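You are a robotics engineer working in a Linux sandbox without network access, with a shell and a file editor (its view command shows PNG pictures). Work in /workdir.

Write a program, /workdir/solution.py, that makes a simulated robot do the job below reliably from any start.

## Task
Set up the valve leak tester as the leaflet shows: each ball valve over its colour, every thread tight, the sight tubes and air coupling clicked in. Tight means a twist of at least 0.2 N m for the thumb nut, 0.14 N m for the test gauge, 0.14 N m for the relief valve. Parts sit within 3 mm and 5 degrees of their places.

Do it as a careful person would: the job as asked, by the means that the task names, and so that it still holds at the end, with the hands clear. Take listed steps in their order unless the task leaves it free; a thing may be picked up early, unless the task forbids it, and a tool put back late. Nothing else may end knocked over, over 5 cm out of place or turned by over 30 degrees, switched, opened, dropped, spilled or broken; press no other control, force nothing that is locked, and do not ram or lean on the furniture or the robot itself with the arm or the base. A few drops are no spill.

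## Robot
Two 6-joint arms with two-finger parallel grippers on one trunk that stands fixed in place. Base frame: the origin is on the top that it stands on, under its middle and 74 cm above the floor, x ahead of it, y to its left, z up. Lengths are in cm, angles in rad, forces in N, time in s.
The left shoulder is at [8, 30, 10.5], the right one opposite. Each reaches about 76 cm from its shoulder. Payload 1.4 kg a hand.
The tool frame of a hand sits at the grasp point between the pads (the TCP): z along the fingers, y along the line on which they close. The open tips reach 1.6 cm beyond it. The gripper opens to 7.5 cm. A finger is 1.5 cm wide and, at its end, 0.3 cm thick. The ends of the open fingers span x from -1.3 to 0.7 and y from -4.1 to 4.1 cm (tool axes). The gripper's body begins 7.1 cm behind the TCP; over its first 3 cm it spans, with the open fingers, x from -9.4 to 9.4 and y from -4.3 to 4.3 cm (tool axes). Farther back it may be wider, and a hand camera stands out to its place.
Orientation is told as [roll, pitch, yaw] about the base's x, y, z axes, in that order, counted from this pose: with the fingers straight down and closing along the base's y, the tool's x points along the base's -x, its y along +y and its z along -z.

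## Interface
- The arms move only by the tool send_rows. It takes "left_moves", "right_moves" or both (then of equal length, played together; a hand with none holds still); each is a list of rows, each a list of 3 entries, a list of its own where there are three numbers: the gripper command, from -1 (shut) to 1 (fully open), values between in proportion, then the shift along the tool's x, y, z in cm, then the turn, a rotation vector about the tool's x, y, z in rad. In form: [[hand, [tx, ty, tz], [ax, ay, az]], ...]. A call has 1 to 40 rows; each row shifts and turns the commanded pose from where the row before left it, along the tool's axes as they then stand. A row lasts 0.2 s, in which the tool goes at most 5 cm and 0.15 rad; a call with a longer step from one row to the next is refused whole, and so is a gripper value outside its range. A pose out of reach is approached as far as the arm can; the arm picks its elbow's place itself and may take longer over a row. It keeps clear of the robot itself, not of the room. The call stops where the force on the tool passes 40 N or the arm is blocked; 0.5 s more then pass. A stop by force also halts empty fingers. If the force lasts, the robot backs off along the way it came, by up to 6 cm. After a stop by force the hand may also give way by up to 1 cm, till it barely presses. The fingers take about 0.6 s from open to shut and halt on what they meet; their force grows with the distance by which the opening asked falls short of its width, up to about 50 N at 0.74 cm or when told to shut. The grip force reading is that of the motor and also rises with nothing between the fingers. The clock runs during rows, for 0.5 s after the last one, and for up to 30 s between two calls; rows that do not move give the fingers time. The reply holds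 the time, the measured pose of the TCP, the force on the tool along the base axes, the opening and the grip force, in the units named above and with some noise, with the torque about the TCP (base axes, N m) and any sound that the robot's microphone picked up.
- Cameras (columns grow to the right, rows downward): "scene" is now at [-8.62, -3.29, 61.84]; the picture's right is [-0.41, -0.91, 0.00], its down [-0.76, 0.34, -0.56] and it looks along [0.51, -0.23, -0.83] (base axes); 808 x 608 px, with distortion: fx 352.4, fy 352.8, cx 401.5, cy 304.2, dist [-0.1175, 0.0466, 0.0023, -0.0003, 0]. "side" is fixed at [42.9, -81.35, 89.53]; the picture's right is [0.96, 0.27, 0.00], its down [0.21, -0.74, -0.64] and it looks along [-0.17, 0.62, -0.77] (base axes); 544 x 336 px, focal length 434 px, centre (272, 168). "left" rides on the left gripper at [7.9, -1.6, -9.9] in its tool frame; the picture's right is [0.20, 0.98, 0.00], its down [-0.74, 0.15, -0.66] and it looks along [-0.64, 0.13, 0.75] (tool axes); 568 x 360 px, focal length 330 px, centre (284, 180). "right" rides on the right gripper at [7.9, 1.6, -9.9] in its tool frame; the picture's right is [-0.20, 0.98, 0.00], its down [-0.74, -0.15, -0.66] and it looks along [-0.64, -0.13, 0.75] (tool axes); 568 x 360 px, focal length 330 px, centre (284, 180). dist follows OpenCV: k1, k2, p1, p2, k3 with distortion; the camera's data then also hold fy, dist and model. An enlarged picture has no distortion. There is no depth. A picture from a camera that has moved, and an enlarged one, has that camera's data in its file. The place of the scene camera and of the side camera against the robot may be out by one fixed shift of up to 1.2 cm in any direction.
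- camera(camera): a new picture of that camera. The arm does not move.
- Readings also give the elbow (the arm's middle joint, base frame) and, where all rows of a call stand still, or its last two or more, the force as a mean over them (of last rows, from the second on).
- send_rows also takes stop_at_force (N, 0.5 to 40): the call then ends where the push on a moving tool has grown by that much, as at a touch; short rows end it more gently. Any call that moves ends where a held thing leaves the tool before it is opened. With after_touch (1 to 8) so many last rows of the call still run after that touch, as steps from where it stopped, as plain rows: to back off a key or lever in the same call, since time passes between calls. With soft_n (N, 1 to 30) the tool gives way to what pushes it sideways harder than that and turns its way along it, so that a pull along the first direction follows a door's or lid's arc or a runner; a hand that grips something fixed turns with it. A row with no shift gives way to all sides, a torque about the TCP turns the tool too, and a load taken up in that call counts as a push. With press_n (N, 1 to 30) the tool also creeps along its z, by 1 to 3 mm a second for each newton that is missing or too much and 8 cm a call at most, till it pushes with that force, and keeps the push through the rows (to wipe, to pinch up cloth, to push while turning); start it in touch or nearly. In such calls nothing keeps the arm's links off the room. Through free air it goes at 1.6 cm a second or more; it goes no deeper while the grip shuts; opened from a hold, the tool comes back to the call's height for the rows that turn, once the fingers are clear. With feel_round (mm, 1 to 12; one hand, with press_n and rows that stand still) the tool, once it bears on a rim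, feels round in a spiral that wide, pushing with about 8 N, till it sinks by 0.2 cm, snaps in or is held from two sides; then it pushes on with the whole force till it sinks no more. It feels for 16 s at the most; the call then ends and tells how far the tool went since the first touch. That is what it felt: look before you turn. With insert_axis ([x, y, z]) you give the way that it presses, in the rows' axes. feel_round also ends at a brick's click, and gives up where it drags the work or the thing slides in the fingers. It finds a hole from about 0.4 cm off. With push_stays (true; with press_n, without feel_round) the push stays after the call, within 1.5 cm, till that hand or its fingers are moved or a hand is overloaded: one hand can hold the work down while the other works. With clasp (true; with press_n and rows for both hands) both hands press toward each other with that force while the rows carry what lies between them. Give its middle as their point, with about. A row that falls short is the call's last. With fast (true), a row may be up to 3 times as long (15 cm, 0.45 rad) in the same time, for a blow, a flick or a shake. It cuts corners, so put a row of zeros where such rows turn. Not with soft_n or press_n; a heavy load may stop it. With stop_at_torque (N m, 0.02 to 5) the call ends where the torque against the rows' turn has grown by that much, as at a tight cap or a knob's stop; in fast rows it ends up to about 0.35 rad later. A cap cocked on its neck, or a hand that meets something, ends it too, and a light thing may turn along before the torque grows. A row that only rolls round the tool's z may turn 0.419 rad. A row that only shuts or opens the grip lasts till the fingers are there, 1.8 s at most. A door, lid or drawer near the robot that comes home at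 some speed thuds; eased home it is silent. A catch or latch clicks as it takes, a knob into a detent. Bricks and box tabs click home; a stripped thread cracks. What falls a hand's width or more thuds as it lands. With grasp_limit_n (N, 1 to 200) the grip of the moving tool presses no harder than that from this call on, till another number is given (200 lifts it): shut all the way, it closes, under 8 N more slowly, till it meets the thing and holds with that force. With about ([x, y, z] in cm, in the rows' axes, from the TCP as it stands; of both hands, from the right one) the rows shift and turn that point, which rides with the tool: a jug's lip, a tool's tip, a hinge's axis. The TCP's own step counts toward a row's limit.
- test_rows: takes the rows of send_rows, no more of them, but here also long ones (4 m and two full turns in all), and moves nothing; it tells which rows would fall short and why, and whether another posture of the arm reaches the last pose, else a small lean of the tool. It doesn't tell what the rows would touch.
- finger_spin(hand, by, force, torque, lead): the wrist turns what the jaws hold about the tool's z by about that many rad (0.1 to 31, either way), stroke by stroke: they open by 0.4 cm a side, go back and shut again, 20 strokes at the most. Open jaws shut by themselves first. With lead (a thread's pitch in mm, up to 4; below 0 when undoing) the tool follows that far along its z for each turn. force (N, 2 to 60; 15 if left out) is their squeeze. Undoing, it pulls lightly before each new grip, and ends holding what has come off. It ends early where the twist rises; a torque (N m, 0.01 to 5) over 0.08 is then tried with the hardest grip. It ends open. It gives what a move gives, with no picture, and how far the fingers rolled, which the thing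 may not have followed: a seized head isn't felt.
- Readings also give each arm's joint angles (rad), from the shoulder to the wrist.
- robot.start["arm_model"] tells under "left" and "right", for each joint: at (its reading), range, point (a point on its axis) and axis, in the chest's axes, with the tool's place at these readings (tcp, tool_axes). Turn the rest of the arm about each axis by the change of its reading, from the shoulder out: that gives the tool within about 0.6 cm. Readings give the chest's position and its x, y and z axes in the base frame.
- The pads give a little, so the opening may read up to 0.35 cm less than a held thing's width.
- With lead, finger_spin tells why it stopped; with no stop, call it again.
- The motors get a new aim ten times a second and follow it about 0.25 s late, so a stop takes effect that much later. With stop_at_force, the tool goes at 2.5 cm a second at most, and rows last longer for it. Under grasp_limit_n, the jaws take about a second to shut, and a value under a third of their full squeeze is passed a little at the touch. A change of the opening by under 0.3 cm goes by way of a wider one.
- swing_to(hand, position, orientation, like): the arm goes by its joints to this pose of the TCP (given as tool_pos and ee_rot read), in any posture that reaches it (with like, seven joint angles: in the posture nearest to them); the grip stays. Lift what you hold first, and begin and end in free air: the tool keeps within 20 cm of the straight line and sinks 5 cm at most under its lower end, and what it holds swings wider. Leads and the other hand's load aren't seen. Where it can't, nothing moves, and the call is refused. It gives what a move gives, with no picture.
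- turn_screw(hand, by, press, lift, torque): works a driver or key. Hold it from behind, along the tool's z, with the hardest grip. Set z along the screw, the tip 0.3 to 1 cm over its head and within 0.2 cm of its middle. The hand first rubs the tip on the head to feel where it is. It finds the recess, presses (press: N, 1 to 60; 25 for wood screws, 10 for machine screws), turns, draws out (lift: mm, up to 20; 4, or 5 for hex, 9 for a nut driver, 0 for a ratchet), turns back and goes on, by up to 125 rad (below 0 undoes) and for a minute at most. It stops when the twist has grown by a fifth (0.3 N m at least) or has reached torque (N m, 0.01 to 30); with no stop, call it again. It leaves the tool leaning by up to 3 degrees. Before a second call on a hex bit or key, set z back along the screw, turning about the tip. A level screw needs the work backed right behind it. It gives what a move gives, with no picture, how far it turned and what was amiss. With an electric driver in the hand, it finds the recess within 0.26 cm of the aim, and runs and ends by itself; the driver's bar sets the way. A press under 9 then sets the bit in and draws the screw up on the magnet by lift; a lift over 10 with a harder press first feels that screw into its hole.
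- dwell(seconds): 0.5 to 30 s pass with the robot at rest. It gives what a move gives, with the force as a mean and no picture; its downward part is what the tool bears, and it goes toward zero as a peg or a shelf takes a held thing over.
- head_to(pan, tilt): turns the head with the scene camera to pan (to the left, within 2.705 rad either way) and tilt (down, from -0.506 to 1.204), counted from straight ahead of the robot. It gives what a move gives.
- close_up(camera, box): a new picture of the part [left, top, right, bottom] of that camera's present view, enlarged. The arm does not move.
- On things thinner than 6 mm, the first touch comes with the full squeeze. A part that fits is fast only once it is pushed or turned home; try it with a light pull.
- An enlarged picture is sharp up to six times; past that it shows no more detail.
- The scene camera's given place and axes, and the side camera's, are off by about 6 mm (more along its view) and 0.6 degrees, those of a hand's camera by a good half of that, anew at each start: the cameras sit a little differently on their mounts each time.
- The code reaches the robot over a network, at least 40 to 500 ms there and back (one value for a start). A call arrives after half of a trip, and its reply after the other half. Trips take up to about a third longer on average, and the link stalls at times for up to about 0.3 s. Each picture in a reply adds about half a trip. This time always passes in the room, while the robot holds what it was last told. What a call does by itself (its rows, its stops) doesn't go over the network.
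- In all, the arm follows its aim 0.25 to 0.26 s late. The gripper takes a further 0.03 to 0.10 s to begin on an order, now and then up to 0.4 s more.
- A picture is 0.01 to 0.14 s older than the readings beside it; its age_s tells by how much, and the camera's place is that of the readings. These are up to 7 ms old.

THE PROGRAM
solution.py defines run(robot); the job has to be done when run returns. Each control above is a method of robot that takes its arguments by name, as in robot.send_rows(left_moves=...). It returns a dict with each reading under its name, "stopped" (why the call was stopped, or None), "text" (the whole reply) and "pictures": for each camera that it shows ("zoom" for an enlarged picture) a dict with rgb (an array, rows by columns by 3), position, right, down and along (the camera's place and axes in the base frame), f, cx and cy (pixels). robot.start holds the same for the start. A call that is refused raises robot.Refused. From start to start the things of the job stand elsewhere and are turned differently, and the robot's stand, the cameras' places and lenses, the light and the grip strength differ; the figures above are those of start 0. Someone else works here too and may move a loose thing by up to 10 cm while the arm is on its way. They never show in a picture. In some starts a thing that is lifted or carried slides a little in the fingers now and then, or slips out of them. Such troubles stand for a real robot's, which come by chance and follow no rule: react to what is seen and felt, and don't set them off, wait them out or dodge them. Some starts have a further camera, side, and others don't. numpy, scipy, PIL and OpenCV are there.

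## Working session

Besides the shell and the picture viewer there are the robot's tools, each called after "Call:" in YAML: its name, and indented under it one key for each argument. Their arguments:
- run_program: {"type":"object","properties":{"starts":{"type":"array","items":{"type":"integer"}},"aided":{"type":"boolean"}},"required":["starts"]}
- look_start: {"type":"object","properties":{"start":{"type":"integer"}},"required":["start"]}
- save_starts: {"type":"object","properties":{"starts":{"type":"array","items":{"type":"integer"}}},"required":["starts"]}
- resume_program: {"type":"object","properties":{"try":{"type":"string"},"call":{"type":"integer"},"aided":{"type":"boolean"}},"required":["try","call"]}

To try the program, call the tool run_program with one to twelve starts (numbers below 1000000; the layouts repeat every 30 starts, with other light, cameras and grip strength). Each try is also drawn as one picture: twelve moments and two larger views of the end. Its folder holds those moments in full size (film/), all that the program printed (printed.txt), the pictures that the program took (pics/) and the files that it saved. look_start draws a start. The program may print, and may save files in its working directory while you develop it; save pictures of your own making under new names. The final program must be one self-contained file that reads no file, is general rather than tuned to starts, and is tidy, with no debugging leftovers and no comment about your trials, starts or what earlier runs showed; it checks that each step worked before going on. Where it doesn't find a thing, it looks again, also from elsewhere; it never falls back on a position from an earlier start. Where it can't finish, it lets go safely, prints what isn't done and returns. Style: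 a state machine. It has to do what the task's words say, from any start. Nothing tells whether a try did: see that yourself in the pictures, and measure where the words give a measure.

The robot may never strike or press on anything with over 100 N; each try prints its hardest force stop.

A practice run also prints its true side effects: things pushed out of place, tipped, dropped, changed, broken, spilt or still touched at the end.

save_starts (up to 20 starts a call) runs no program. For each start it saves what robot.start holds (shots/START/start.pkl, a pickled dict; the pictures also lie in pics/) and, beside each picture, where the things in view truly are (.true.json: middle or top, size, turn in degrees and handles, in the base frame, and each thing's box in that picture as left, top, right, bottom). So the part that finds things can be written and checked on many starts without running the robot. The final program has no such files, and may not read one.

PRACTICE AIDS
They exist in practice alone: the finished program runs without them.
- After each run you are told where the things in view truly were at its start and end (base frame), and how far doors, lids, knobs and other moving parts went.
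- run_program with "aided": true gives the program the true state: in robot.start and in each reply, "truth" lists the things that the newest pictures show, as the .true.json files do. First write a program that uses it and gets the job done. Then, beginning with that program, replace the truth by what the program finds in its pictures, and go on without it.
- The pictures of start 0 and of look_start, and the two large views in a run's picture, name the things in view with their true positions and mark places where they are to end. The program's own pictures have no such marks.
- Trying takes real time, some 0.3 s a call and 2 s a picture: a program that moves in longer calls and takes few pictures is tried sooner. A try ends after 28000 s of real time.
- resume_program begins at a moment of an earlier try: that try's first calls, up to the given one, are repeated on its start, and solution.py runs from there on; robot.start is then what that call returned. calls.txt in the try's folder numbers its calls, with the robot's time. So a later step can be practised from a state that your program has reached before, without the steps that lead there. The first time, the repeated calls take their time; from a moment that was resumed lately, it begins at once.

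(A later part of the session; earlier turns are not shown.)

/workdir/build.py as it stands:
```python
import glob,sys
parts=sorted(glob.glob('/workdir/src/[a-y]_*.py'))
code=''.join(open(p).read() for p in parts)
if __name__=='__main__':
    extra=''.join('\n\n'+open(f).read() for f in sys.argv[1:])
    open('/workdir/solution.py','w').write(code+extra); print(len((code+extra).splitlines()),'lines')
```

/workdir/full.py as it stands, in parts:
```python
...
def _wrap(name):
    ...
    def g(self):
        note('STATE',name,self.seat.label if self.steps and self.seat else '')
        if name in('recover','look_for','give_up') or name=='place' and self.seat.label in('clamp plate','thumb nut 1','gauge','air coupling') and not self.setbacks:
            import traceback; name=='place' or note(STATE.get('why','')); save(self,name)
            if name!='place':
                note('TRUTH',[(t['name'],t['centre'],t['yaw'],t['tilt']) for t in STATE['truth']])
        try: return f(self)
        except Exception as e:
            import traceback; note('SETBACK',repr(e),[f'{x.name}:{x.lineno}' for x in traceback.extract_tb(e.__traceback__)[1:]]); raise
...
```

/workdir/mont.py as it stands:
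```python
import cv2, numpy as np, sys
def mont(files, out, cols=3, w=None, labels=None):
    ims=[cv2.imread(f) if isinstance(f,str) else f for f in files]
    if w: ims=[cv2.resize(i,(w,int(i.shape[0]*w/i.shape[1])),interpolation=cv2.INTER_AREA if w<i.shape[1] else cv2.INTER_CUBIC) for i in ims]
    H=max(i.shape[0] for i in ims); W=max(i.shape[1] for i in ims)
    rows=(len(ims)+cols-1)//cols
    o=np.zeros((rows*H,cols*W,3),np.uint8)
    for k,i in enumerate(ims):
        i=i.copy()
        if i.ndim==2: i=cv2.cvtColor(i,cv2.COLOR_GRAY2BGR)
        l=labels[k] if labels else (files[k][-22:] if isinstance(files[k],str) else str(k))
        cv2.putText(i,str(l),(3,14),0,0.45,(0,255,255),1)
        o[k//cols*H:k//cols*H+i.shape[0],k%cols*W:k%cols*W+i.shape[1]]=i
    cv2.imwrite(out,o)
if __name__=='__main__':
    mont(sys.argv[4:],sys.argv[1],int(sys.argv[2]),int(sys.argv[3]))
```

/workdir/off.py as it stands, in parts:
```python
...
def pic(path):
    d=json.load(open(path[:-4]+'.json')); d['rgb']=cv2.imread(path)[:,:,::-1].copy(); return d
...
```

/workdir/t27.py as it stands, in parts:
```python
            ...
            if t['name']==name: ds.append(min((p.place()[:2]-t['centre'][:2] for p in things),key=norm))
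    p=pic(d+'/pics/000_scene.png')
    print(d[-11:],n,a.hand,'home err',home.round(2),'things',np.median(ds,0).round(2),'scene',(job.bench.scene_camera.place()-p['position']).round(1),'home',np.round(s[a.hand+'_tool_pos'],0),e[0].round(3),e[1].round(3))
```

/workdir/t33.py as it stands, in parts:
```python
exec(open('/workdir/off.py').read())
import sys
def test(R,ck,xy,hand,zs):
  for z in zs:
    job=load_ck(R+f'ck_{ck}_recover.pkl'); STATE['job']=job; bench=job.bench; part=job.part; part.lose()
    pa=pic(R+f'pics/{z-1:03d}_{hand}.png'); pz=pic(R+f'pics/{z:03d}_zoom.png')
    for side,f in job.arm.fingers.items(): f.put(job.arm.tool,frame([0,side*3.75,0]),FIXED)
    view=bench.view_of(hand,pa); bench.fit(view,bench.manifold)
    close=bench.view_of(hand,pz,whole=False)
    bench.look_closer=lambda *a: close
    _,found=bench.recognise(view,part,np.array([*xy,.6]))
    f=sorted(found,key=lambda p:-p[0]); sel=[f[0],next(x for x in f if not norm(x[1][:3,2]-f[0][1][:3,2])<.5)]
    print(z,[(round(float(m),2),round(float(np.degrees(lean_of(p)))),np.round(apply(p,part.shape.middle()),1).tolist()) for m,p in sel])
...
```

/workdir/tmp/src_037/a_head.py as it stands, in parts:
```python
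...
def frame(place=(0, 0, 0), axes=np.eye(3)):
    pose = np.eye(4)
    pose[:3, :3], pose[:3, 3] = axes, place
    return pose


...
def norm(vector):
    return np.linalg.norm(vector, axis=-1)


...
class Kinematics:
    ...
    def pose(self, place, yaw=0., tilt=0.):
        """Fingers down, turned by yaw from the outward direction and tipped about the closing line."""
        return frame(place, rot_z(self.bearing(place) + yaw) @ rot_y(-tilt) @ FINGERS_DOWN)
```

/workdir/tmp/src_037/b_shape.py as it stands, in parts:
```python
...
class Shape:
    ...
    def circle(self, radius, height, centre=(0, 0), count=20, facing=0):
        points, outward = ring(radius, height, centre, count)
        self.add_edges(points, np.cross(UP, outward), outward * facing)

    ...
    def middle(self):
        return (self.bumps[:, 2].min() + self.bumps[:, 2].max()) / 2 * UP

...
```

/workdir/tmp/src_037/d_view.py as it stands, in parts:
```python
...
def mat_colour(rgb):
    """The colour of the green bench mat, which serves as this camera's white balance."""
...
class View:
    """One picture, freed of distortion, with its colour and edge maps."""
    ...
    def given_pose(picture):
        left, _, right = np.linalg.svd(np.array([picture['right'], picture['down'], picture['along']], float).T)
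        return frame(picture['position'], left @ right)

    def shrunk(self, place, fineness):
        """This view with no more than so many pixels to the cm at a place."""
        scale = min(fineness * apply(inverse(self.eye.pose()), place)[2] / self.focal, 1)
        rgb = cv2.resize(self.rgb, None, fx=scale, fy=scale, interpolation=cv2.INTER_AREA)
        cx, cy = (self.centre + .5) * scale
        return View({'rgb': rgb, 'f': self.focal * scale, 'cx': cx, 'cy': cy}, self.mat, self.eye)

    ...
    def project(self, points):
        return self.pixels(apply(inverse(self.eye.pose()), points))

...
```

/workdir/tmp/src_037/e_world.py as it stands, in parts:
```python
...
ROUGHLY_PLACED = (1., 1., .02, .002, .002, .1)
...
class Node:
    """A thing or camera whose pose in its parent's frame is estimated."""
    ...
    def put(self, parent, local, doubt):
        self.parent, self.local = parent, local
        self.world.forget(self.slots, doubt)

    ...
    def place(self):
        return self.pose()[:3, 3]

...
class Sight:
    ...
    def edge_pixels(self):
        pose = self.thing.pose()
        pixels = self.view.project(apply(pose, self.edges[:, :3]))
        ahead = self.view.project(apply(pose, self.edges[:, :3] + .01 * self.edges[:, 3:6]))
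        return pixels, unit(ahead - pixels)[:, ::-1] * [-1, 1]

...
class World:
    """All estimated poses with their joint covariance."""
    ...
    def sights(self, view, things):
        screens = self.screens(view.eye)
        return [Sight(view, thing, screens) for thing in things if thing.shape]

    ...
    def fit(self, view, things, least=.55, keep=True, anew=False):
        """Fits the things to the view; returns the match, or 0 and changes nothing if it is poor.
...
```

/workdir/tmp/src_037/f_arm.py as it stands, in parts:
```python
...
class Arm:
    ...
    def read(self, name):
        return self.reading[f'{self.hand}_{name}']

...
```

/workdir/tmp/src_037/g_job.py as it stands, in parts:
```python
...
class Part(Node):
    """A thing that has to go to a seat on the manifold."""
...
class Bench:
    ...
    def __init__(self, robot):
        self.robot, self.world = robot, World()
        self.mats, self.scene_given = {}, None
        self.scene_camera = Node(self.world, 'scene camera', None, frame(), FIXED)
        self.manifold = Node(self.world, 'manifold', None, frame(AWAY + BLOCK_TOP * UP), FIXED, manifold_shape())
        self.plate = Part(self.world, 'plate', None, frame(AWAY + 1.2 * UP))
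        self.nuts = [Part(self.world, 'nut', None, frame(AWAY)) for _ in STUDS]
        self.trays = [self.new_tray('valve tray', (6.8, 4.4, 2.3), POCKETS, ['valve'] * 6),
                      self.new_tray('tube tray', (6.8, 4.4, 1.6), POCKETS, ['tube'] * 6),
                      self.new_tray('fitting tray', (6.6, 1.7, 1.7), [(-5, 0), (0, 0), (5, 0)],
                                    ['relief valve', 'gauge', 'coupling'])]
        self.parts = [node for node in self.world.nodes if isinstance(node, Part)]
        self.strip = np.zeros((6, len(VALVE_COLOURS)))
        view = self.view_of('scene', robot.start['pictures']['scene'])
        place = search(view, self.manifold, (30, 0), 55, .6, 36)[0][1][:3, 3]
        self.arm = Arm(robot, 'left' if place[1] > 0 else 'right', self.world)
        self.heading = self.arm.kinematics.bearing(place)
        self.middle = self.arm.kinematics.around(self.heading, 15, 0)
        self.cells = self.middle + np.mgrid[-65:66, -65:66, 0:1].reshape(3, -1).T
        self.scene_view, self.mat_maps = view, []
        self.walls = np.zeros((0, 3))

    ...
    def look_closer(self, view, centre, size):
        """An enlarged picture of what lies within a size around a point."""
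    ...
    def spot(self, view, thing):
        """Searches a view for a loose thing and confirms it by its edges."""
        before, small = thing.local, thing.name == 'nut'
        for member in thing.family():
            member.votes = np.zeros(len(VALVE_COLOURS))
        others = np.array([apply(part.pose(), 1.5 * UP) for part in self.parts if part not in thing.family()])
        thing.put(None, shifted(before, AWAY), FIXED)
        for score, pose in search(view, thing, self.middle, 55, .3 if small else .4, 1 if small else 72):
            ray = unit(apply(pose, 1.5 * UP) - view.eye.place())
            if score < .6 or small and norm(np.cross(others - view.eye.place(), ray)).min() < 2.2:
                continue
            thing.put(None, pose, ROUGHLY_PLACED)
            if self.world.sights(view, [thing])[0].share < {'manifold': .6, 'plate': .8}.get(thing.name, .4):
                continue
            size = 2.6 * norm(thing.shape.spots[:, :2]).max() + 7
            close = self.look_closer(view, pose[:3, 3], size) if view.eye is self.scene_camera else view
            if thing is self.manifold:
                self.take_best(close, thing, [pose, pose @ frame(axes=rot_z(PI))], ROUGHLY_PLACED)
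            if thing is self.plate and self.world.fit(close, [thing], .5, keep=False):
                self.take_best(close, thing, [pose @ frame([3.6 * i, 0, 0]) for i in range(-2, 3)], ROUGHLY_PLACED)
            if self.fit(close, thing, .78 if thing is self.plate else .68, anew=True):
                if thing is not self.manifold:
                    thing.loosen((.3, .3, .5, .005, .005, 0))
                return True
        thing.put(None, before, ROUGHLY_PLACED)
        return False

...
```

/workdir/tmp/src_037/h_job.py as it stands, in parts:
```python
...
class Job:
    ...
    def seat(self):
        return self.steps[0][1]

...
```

View /workdir/tmp/m.png

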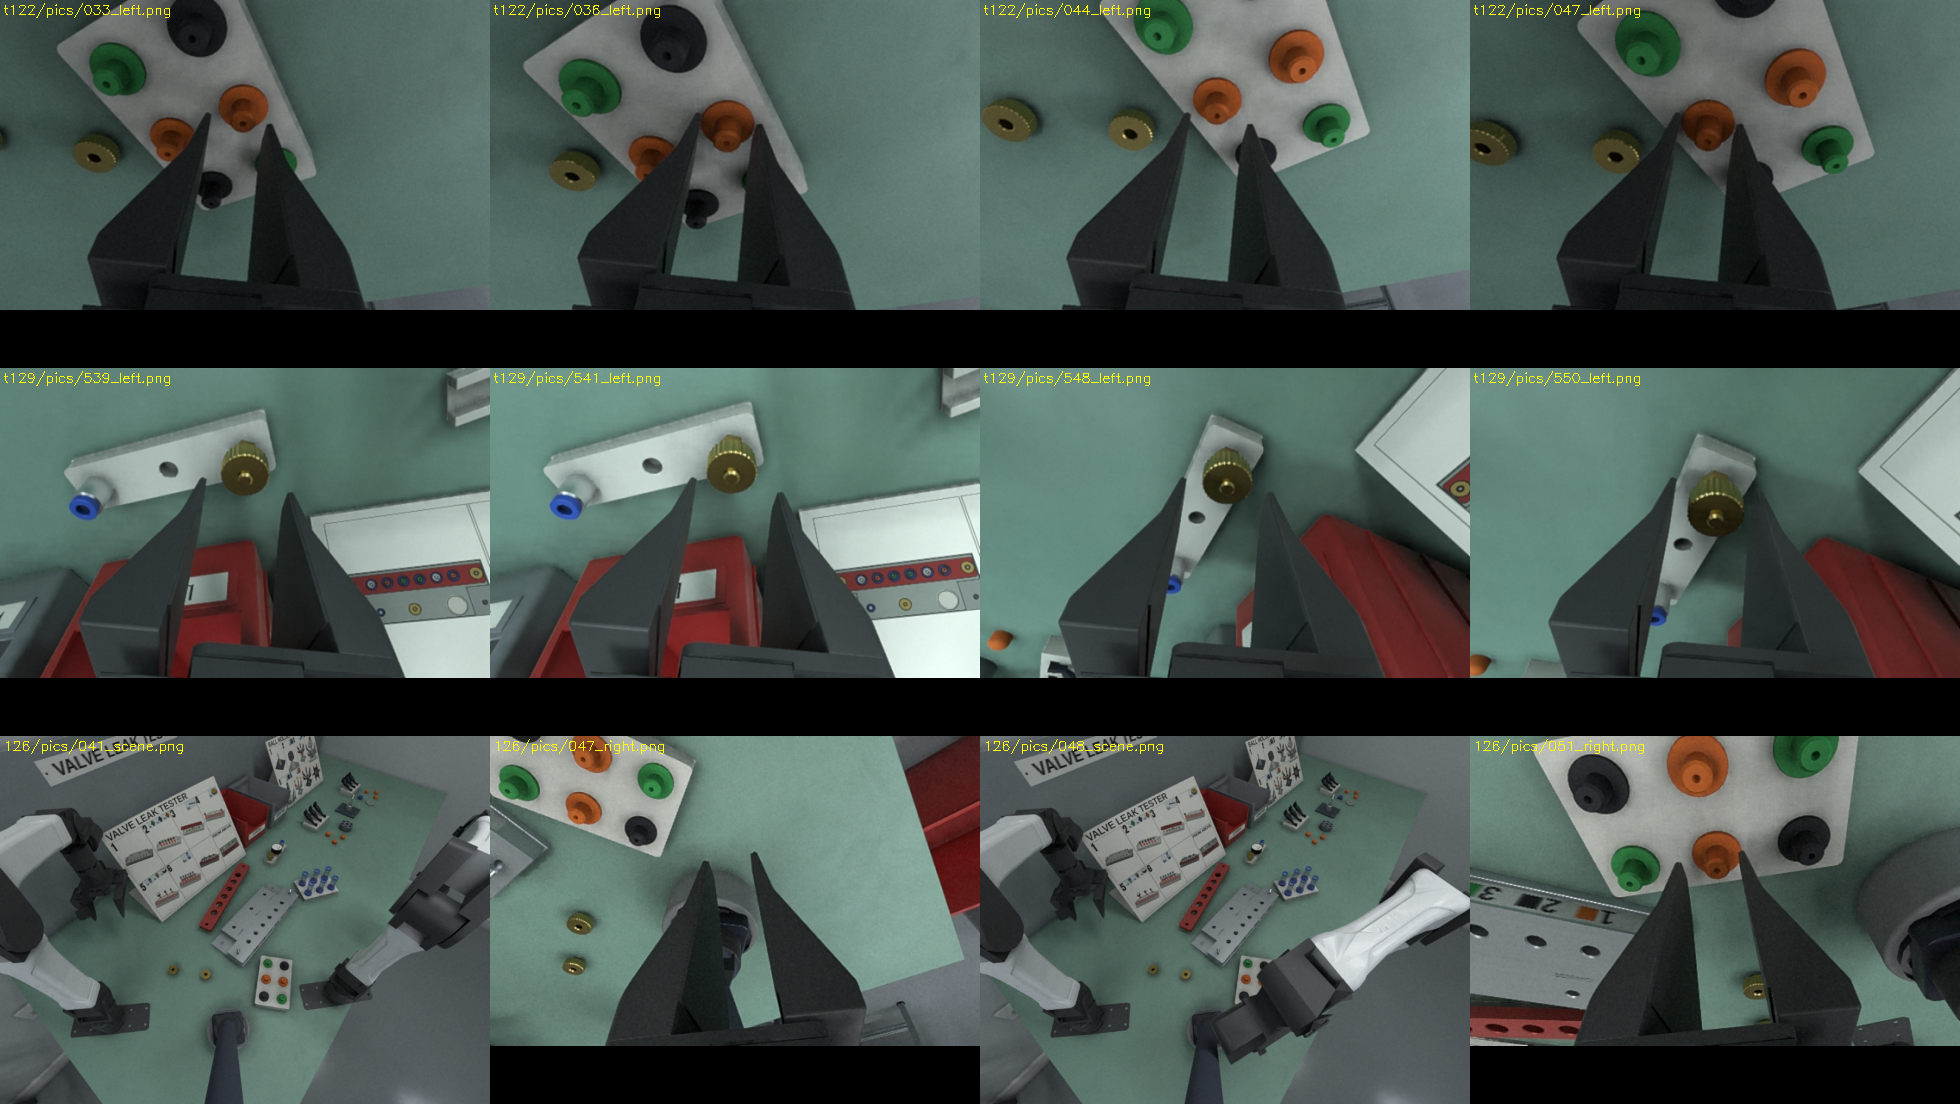

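```bash
cd /workdir/runs; python3 ../mont.py ../tmp/m.png 5 390 $(ls 037_start126/pics/*zoom.png | head -11) $(ls 037_start127/pics/*zoom.png | head -12)
```

```text
(no output)
```

View /workdir/tmp/m.png

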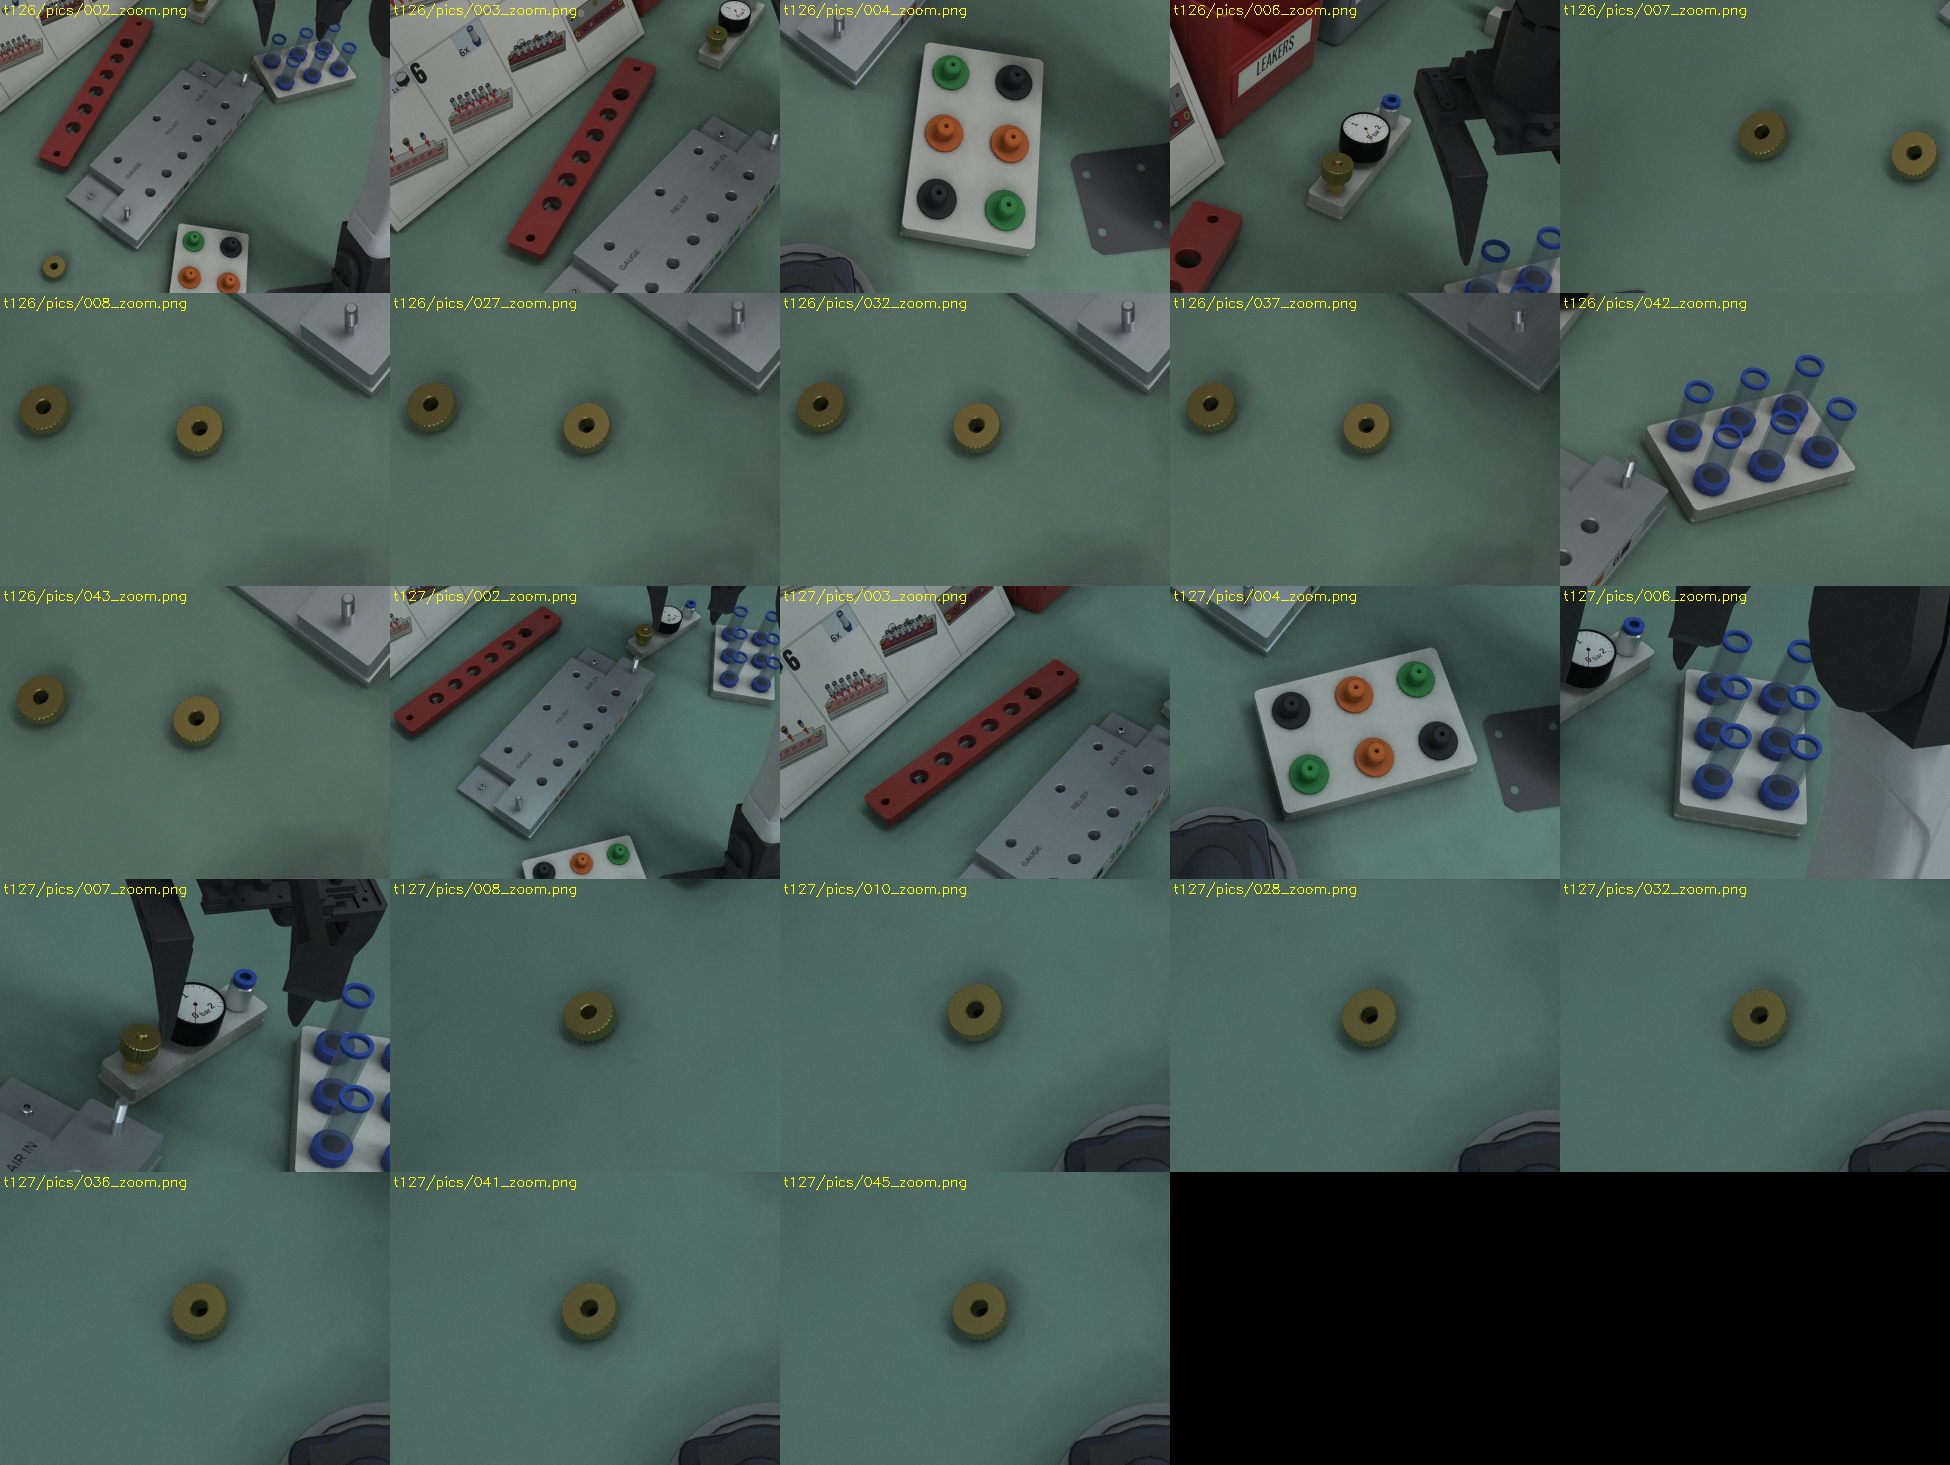

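```bash
cd /workdir; for f in runs/03[16]_start*/log.txt; do echo -n "${f:5:12}: "; sed -n '1,/STATE read_colours/p' $f | grep " fit [0-9]* nut" | sed -e 's/.*nut 1 \([0-9.]*\) rate \[ *\([0-9.]*\) *\([0-9.]*\) *\([0-9.]*\).*/\1(\2)/' | tr '\n' ' '; echo; done; for f in runs/03[16]_start*/log.txt; do sed -n '1,/STATE read_colours/p' $f | grep " fit [0-9]* \(plate\|valve tray\|tube tray\|fitting tray\)" | sed -e 's/.* fit [0-9]* \([a-z ]*\) [0-9] \([0-9.]*\) rate.*/\1 \2/'; done | sort | awk '{k=$1; v=$NF; a[k]=a[k]" "substr(v,1,4)} END{for(k in a) print k":"a[k]}'
```

```text
031_start23/: 0.910(0.91) 0.930(0.93) 
031_start24/: 0.900(0.9) 0.920(0.92) 
031_start27/: 0.920(0.92) 0.920(0.92) 
031_start29/: 0.900(0.9) 0.900(0.9) 
031_start60/: 0.820(0.81) 0.000(0.24) 0.000(0.45) 0.000(0.44) 0.000(0.43) 0.000(0.47) 0.000(0.48) 0.000(0.49) 0.900(0.9) 
031_start63/: 0.920(0.91) 0.900(0.91) 
031_start67/: 0.850(0.84) 0.000(0.22) 0.710(0.7) 
031_start69/: 0.930(0.93) 0.930(0.93) 
031_start70/: 0.900(0.9) 0.790(0.79) 
031_start75/: 0.910(0.91) 0.920(0.92) 
031_start79/: 0.910(0.91) 0.840(0.85) 
031_start81/: 0.920(0.92) 0.940(0.94) 
036_start100: 0.900(0.9) 0.920(0.92) 
036_start102: 0.900(0.9) 0.880(0.89) 
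036_start104: 0.920(0.92) 0.920(0.92) 
036_start107: 0.910(0.91) 0.880(0.89) 
036_start109: 0.900(0.89) 0.910(0.91) 
036_start111: 0.910(0.92) 0.940(0.94) 
036_start115: 0.920(0.92) 0.910(0.91) 
036_start118: 0.930(0.93) 0.930(0.93) 
036_start91/: 0.930(0.93) 0.920(0.92) 
036_start92/: 0.890(0.89) 0.840(0.85) 
036_start96/: 0.700(0.7) 0.000(0.18) 0.680(0.67) 
036_start97/: 0.800(0.79) 0.680(0.69) 
fitting: 0.76 0.80 0.81 0.82 0.82 0.82 0.83 0.83 0.84 0.84 0.84 0.84 0.84 0.85 0.85 0.85 0.86 0.86 0.86 0.86 0.86 0.86 0.86 0.88
plate: 0.00 0.00 0.00 0.00 0.00 0.00 0.00 0.00 0.00 0.00 0.00 0.00 0.00 0.00 0.00 0.00 0.00 0.00 0.00 0.00 0.00 0.00 0.00 0.00 0.00 0.00 0.00 0.00 0.00 0.00 0.00 0.00 0.00 0.00 0.00 0.00 0.00 0.00 0.00 0.00 0.00 0.00 0.00 0.00 0.00 0.00 0.00 0.00 0.00 0.00 0.00 0.00 0.00 0.00 0.00 0.00 0.00 0.00 0.00 0.00 0.00 0.00 0.00 0.00 0.00 0.00 0.00 0.00 0.00 0.00 0.00 0.00 0.00 0.00 0.00 0.00 0.00 0.00 0.00 0.56 0.56 0.57 0.57 0.57 0.58 0.58 0.58 0.59 0.59 0.59 0.64 0.65 0.65 0.65 0.65 0.65 0.65 0.65 0.65 0.66 0.66 0.66 0.66 0.66 0.66 0.66 0.66 0.67 0.67 0.67 0.67 0.68 0.68 0.68 0.68 0.68 0.68 0.68 0.68 0.68 0.68 0.69 0.69 0.69 0.69 0.73 0.74 0.77 0.78 0.78 0.80 0.80 0.80 0.80 0.81 0.85 0.86 0.86 0.86 0.86 0.86 0.86 0.86 0.87 0.87 0.87 0.87 0.87 0.87 0.87 0.87 0.87 0.87 0.87 0.87 0.87 0.87 0.87 0.87 0.87 0.87 0.87 0.87 0.87 0.87 0.87 0.88 0.88 0.88 0.88 0.88 0.88 0.88 0.88 0.88 0.88 0.88 0.88 0.88 0.88 0.88 0.88 0.88 0.88 0.88 0.88 0.88 0.88 0.89 0.89 0.89 0.89 0.89 0.89 0.89 0.89 0.89 0.89 0.89 0.89 0.89 0.89 0.89 0.89 0.89 0.89 0.89 0.89 0.89 0.89 0.89 0.89 0.89 0.89 0.89 0.89 0.89 0.89 0.89 0.89 0.89 0.89 0.89 0.89 0.89 0.89 0.89 0.89 0.89 0.89 0.89 0.89 0.89 0.90 0.90 0.90 0.90 0.90
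tube: 0.87 0.87 0.88 0.89 0.89 0.89 0.89 0.89 0.89 0.89 0.89 0.89 0.89 0.89 0.89 0.90 0.90 0.90 0.90 0.90 0.90 0.90 0.91 0.97
valve: 0.82 0.83 0.85 0.85 0.87 0.87 0.87 0.88 0.88 0.90 0.90 0.90 0.91 0.91 0.92 0.92 0.92 0.92 0.93 0.93 0.93 0.93 0.94 0.94
```

```bash
cd /workdir; cat > t34.py <<'E'
exec(open('/workdir/off.py').read())
from mont import mont
ims=[]
def test(R,zs,xy):
    ps=pic(R+'pics/000_scene.png'); mat=mat_colour(ps['rgb'])
    for z in zs:
        pz=pic(R+f'pics/{z:03d}_zoom.png'); o=[]
        for fine in (99,24,18,14):
            w=World(); eye=Node(w,'scene camera',None,View.given_pose(pz),(.3,.3,.3,.003,.003,.003)); nut=Part(w,'nut',None,frame([*xy,0])); nut.put(None,frame([*xy,0]),ROUGHLY_PLACED)
            v=View(pz,mat,eye); f0=v.focal/norm(eye.place()-nut.place()); v=v.shrunk(nut.place(),fine)
            q=w.fit(v,[nut],.3); o.append(round(float(q),2))
            if fine==99:
                im=v.rgb[:,:,::-1].copy(); c=v.project(nut.middle()).astype(int); im=cv2.resize(im[c[1]-80:c[1]+80,c[0]-80:c[0]+80],None,fx=3,fy=3,interpolation=cv2.INTER_CUBIC)
                for p in w.sights(v,[nut])[0].edge_pixels()[0]: cv2.circle(im,tuple(np.round(((p-c+80+.5)*3-.5)*16).astype(int)),20,(0,255,255),-1,cv2.LINE_AA,4)
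                ims.append(im)
        print(R[-9:],z,round(f0),o)
test('/workdir/runs/037_start126/',(8,27,32,43),(15.2,4.9))
test('/workdir/runs/037_start127/',(10,28,32,45),(11.6,7.8))
test('/workdir/runs/037_start126/',(7,),(17.6,13.9))
test('/workdir/runs/037_start127/',(8,),(25.3,14.6))
mont(ims,'/workdir/tmp/m.png',5,380)
E
PYTHONPATH=/workdir python3 t34.py
```

```text
Traceback (most recent call last):
  File "/workdir/t34.py", line 1, in <module>
    exec(open('/workdir/off.py').read())
    ~~~~^^^^^^^^^^^^^^^^^^^^^^^^^^^^^^^^
  File "<string>", line 2, in <module>
ModuleNotFoundError: No module named 'cv2'
```

View /workdir/tmp/m.png

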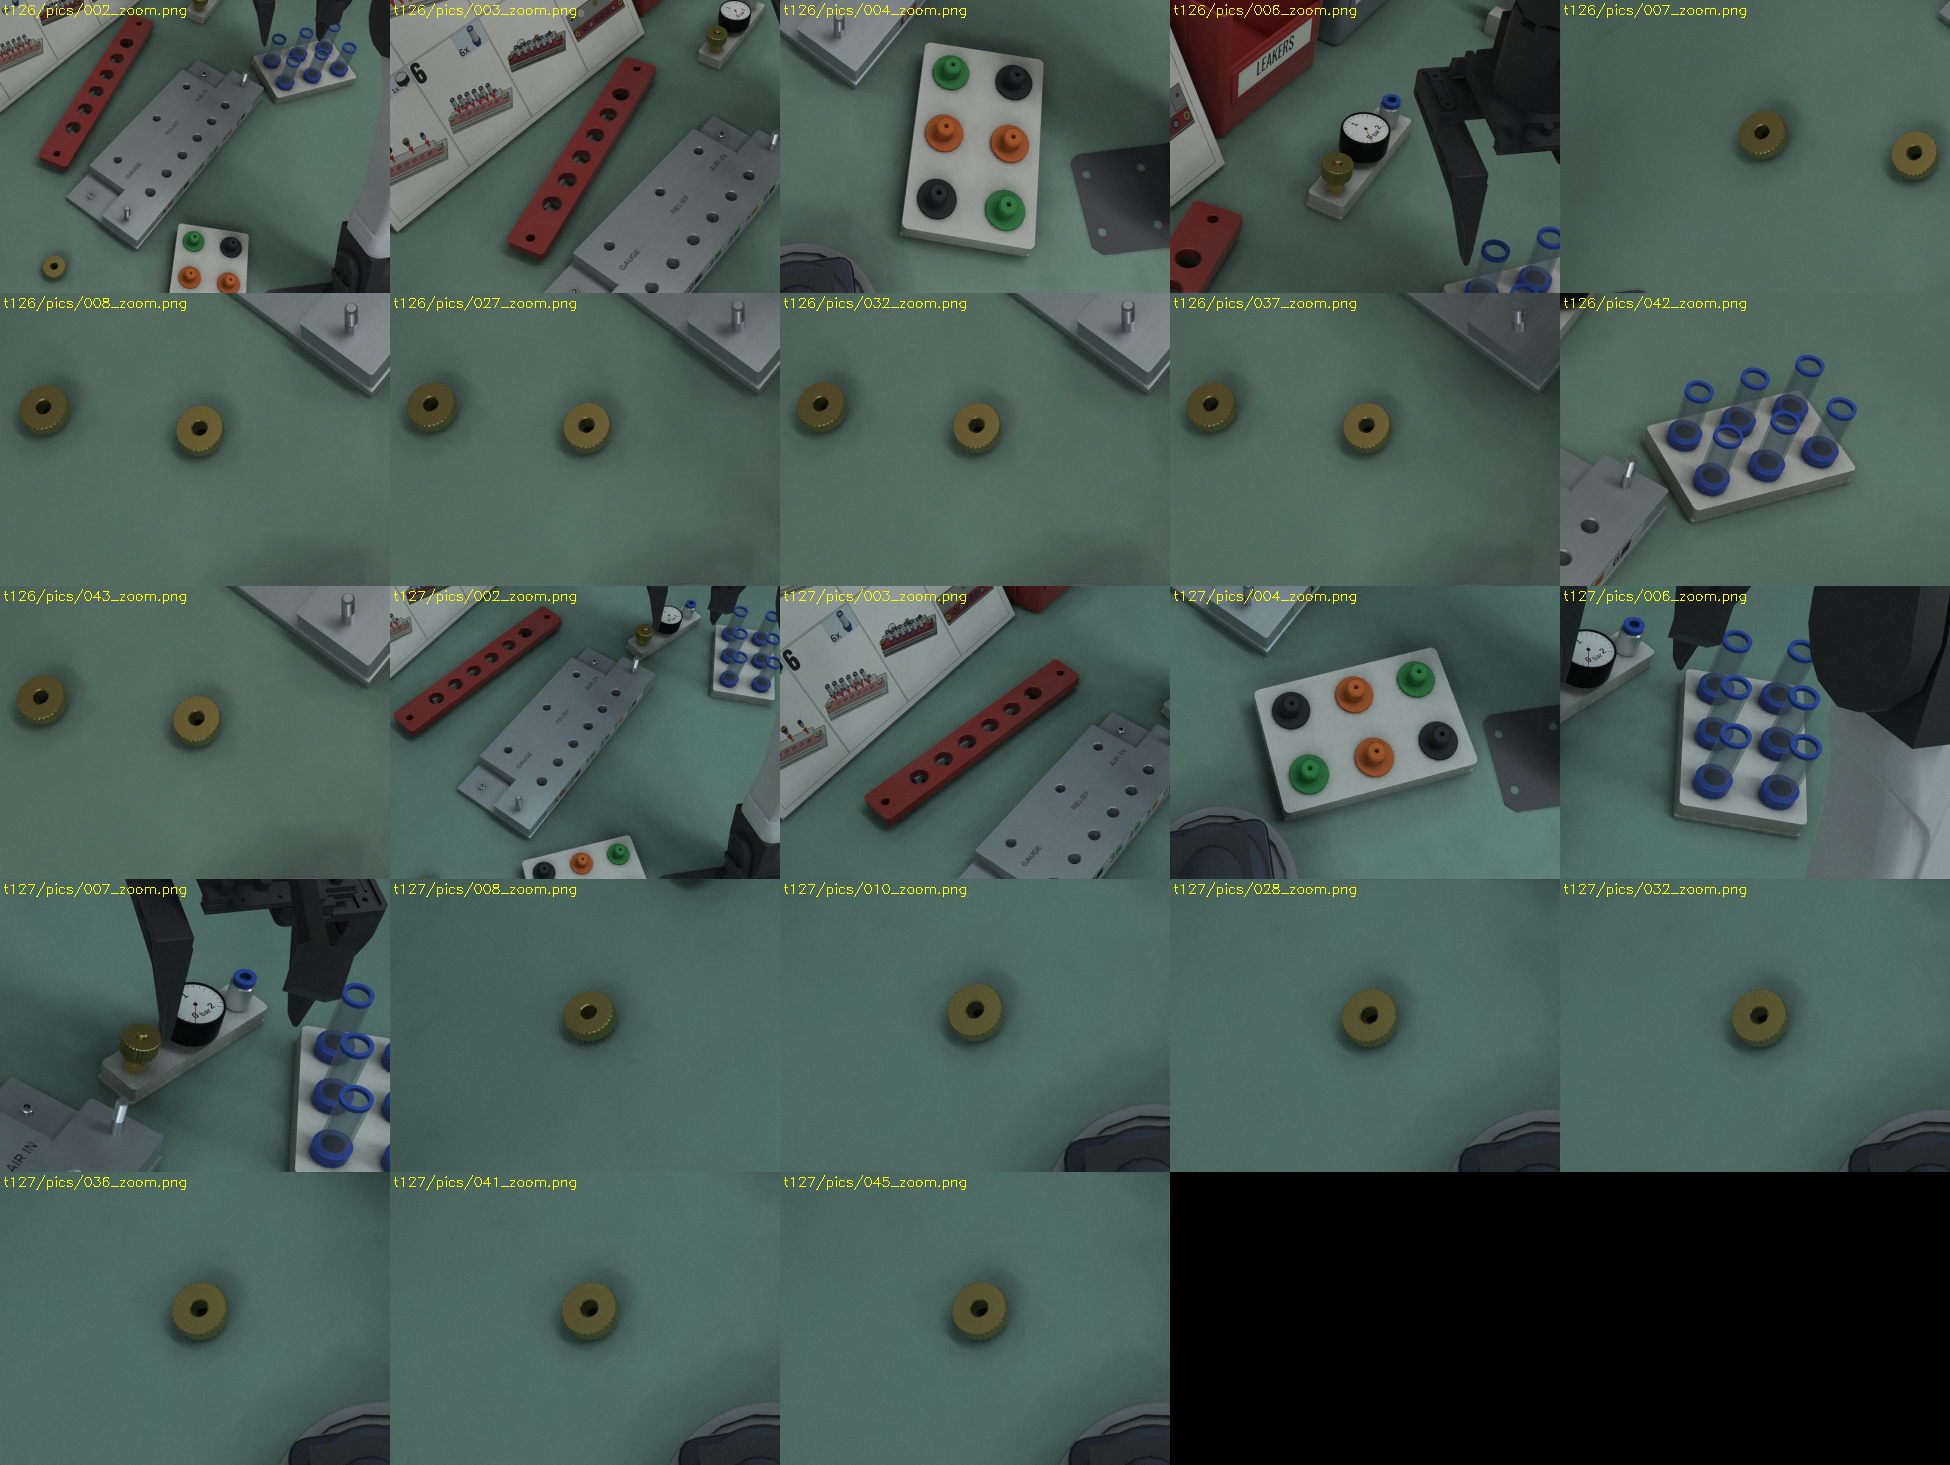

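```bash
cd /workdir; python3 t34.py
```

```text
start126/ 8 34 [0.64, 0.69, 0.76, 0.78]
start126/ 27 34 [0.63, 0.68, 0.72, 0.79]
start126/ 32 34 [0.66, 0.69, 0.73, 0.81]
start126/ 43 34 [0.63, 0.68, 0.74, 0.8]
start127/ 10 38 [0.69, 0.72, 0.79, 0.83]
start127/ 28 38 [0.69, 0.76, 0.81, 0.85]
start127/ 32 38 [0.69, 0.76, 0.81, 0.84]
start127/ 45 38 [0.71, 0.77, 0.81, 0.85]
start126/ 7 32 [0.71, 0.8, 0.85, 0.88]
start127/ 8 35 [0.79, 0.86, 0.89, 0.91]
```

View /workdir/tmp/m.png

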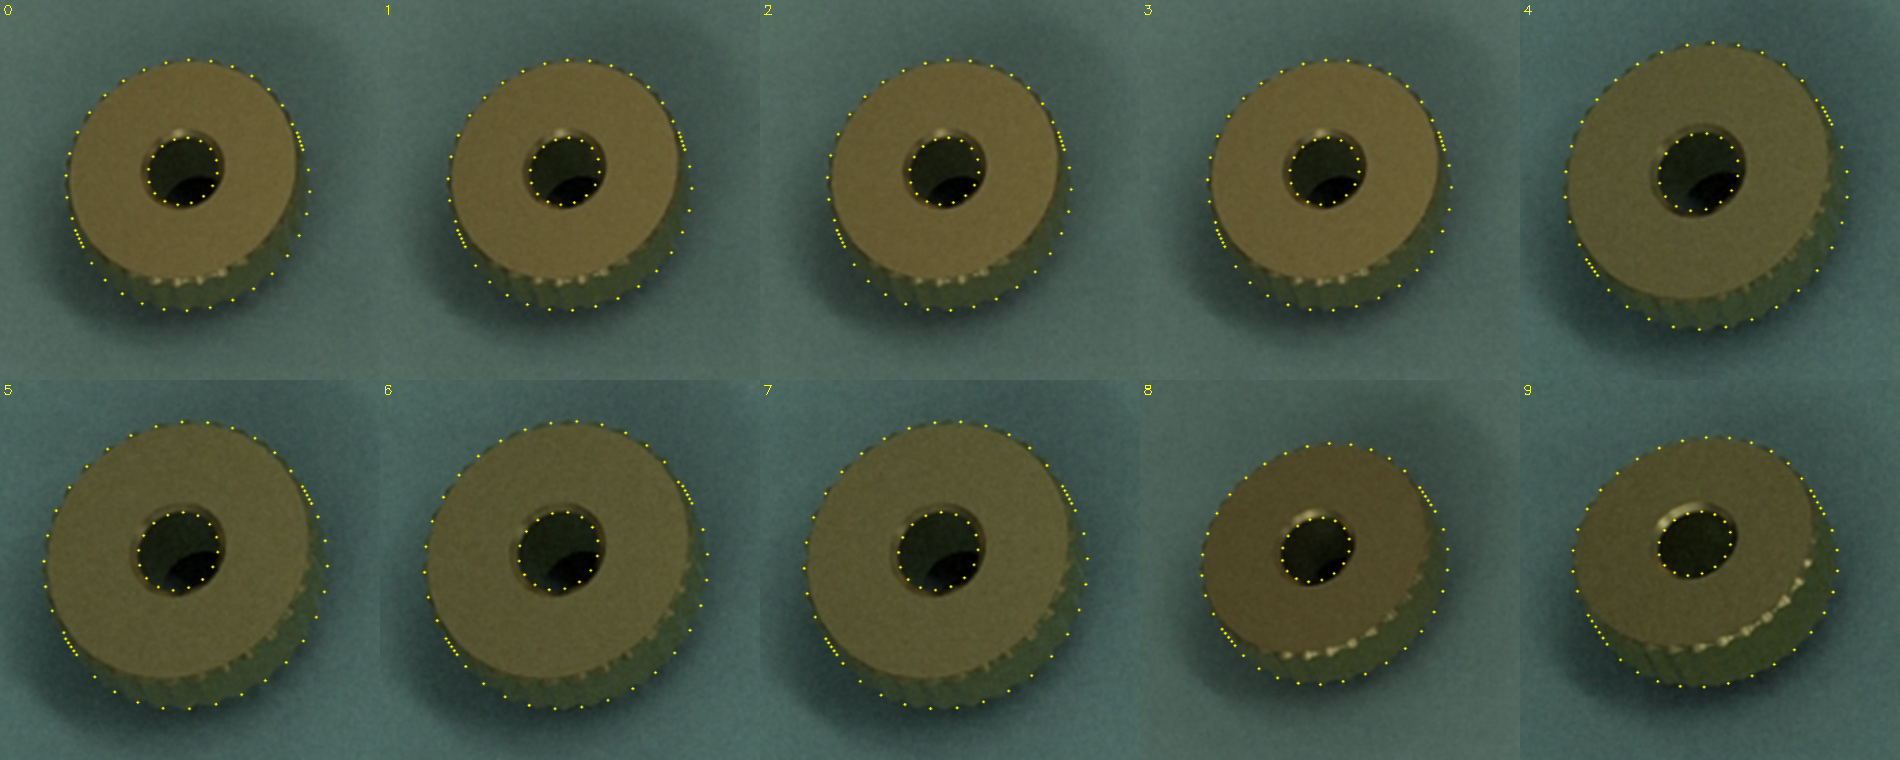

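```bash
cd /workdir; python3 - <<'E'
p='src/g_job.py'; s=open(p).read()
old="""            close = self.look_closer(view, pose[:3, 3], size) if view.eye is self.scene_camera else view
"""
new=old+"""            if small:
                close = close.shrunk(pose[:3, 3], 15)
"""
assert s.count(old)==1; open(p,'w').write(s.replace(old,new))
p='full.py'; s=open(p).read()
s=s.replace("name=='place' and self.seat.label in('clamp plate','thumb nut 1','gauge','air coupling')","name=='place' and self.seat.label in('ball valve 1','clamp plate','thumb nut 1','gauge','relief valve','air coupling')")
open(p,'w').write(s)
E
python3 build.py dev.py full.py
```

```text
2437 lines
```

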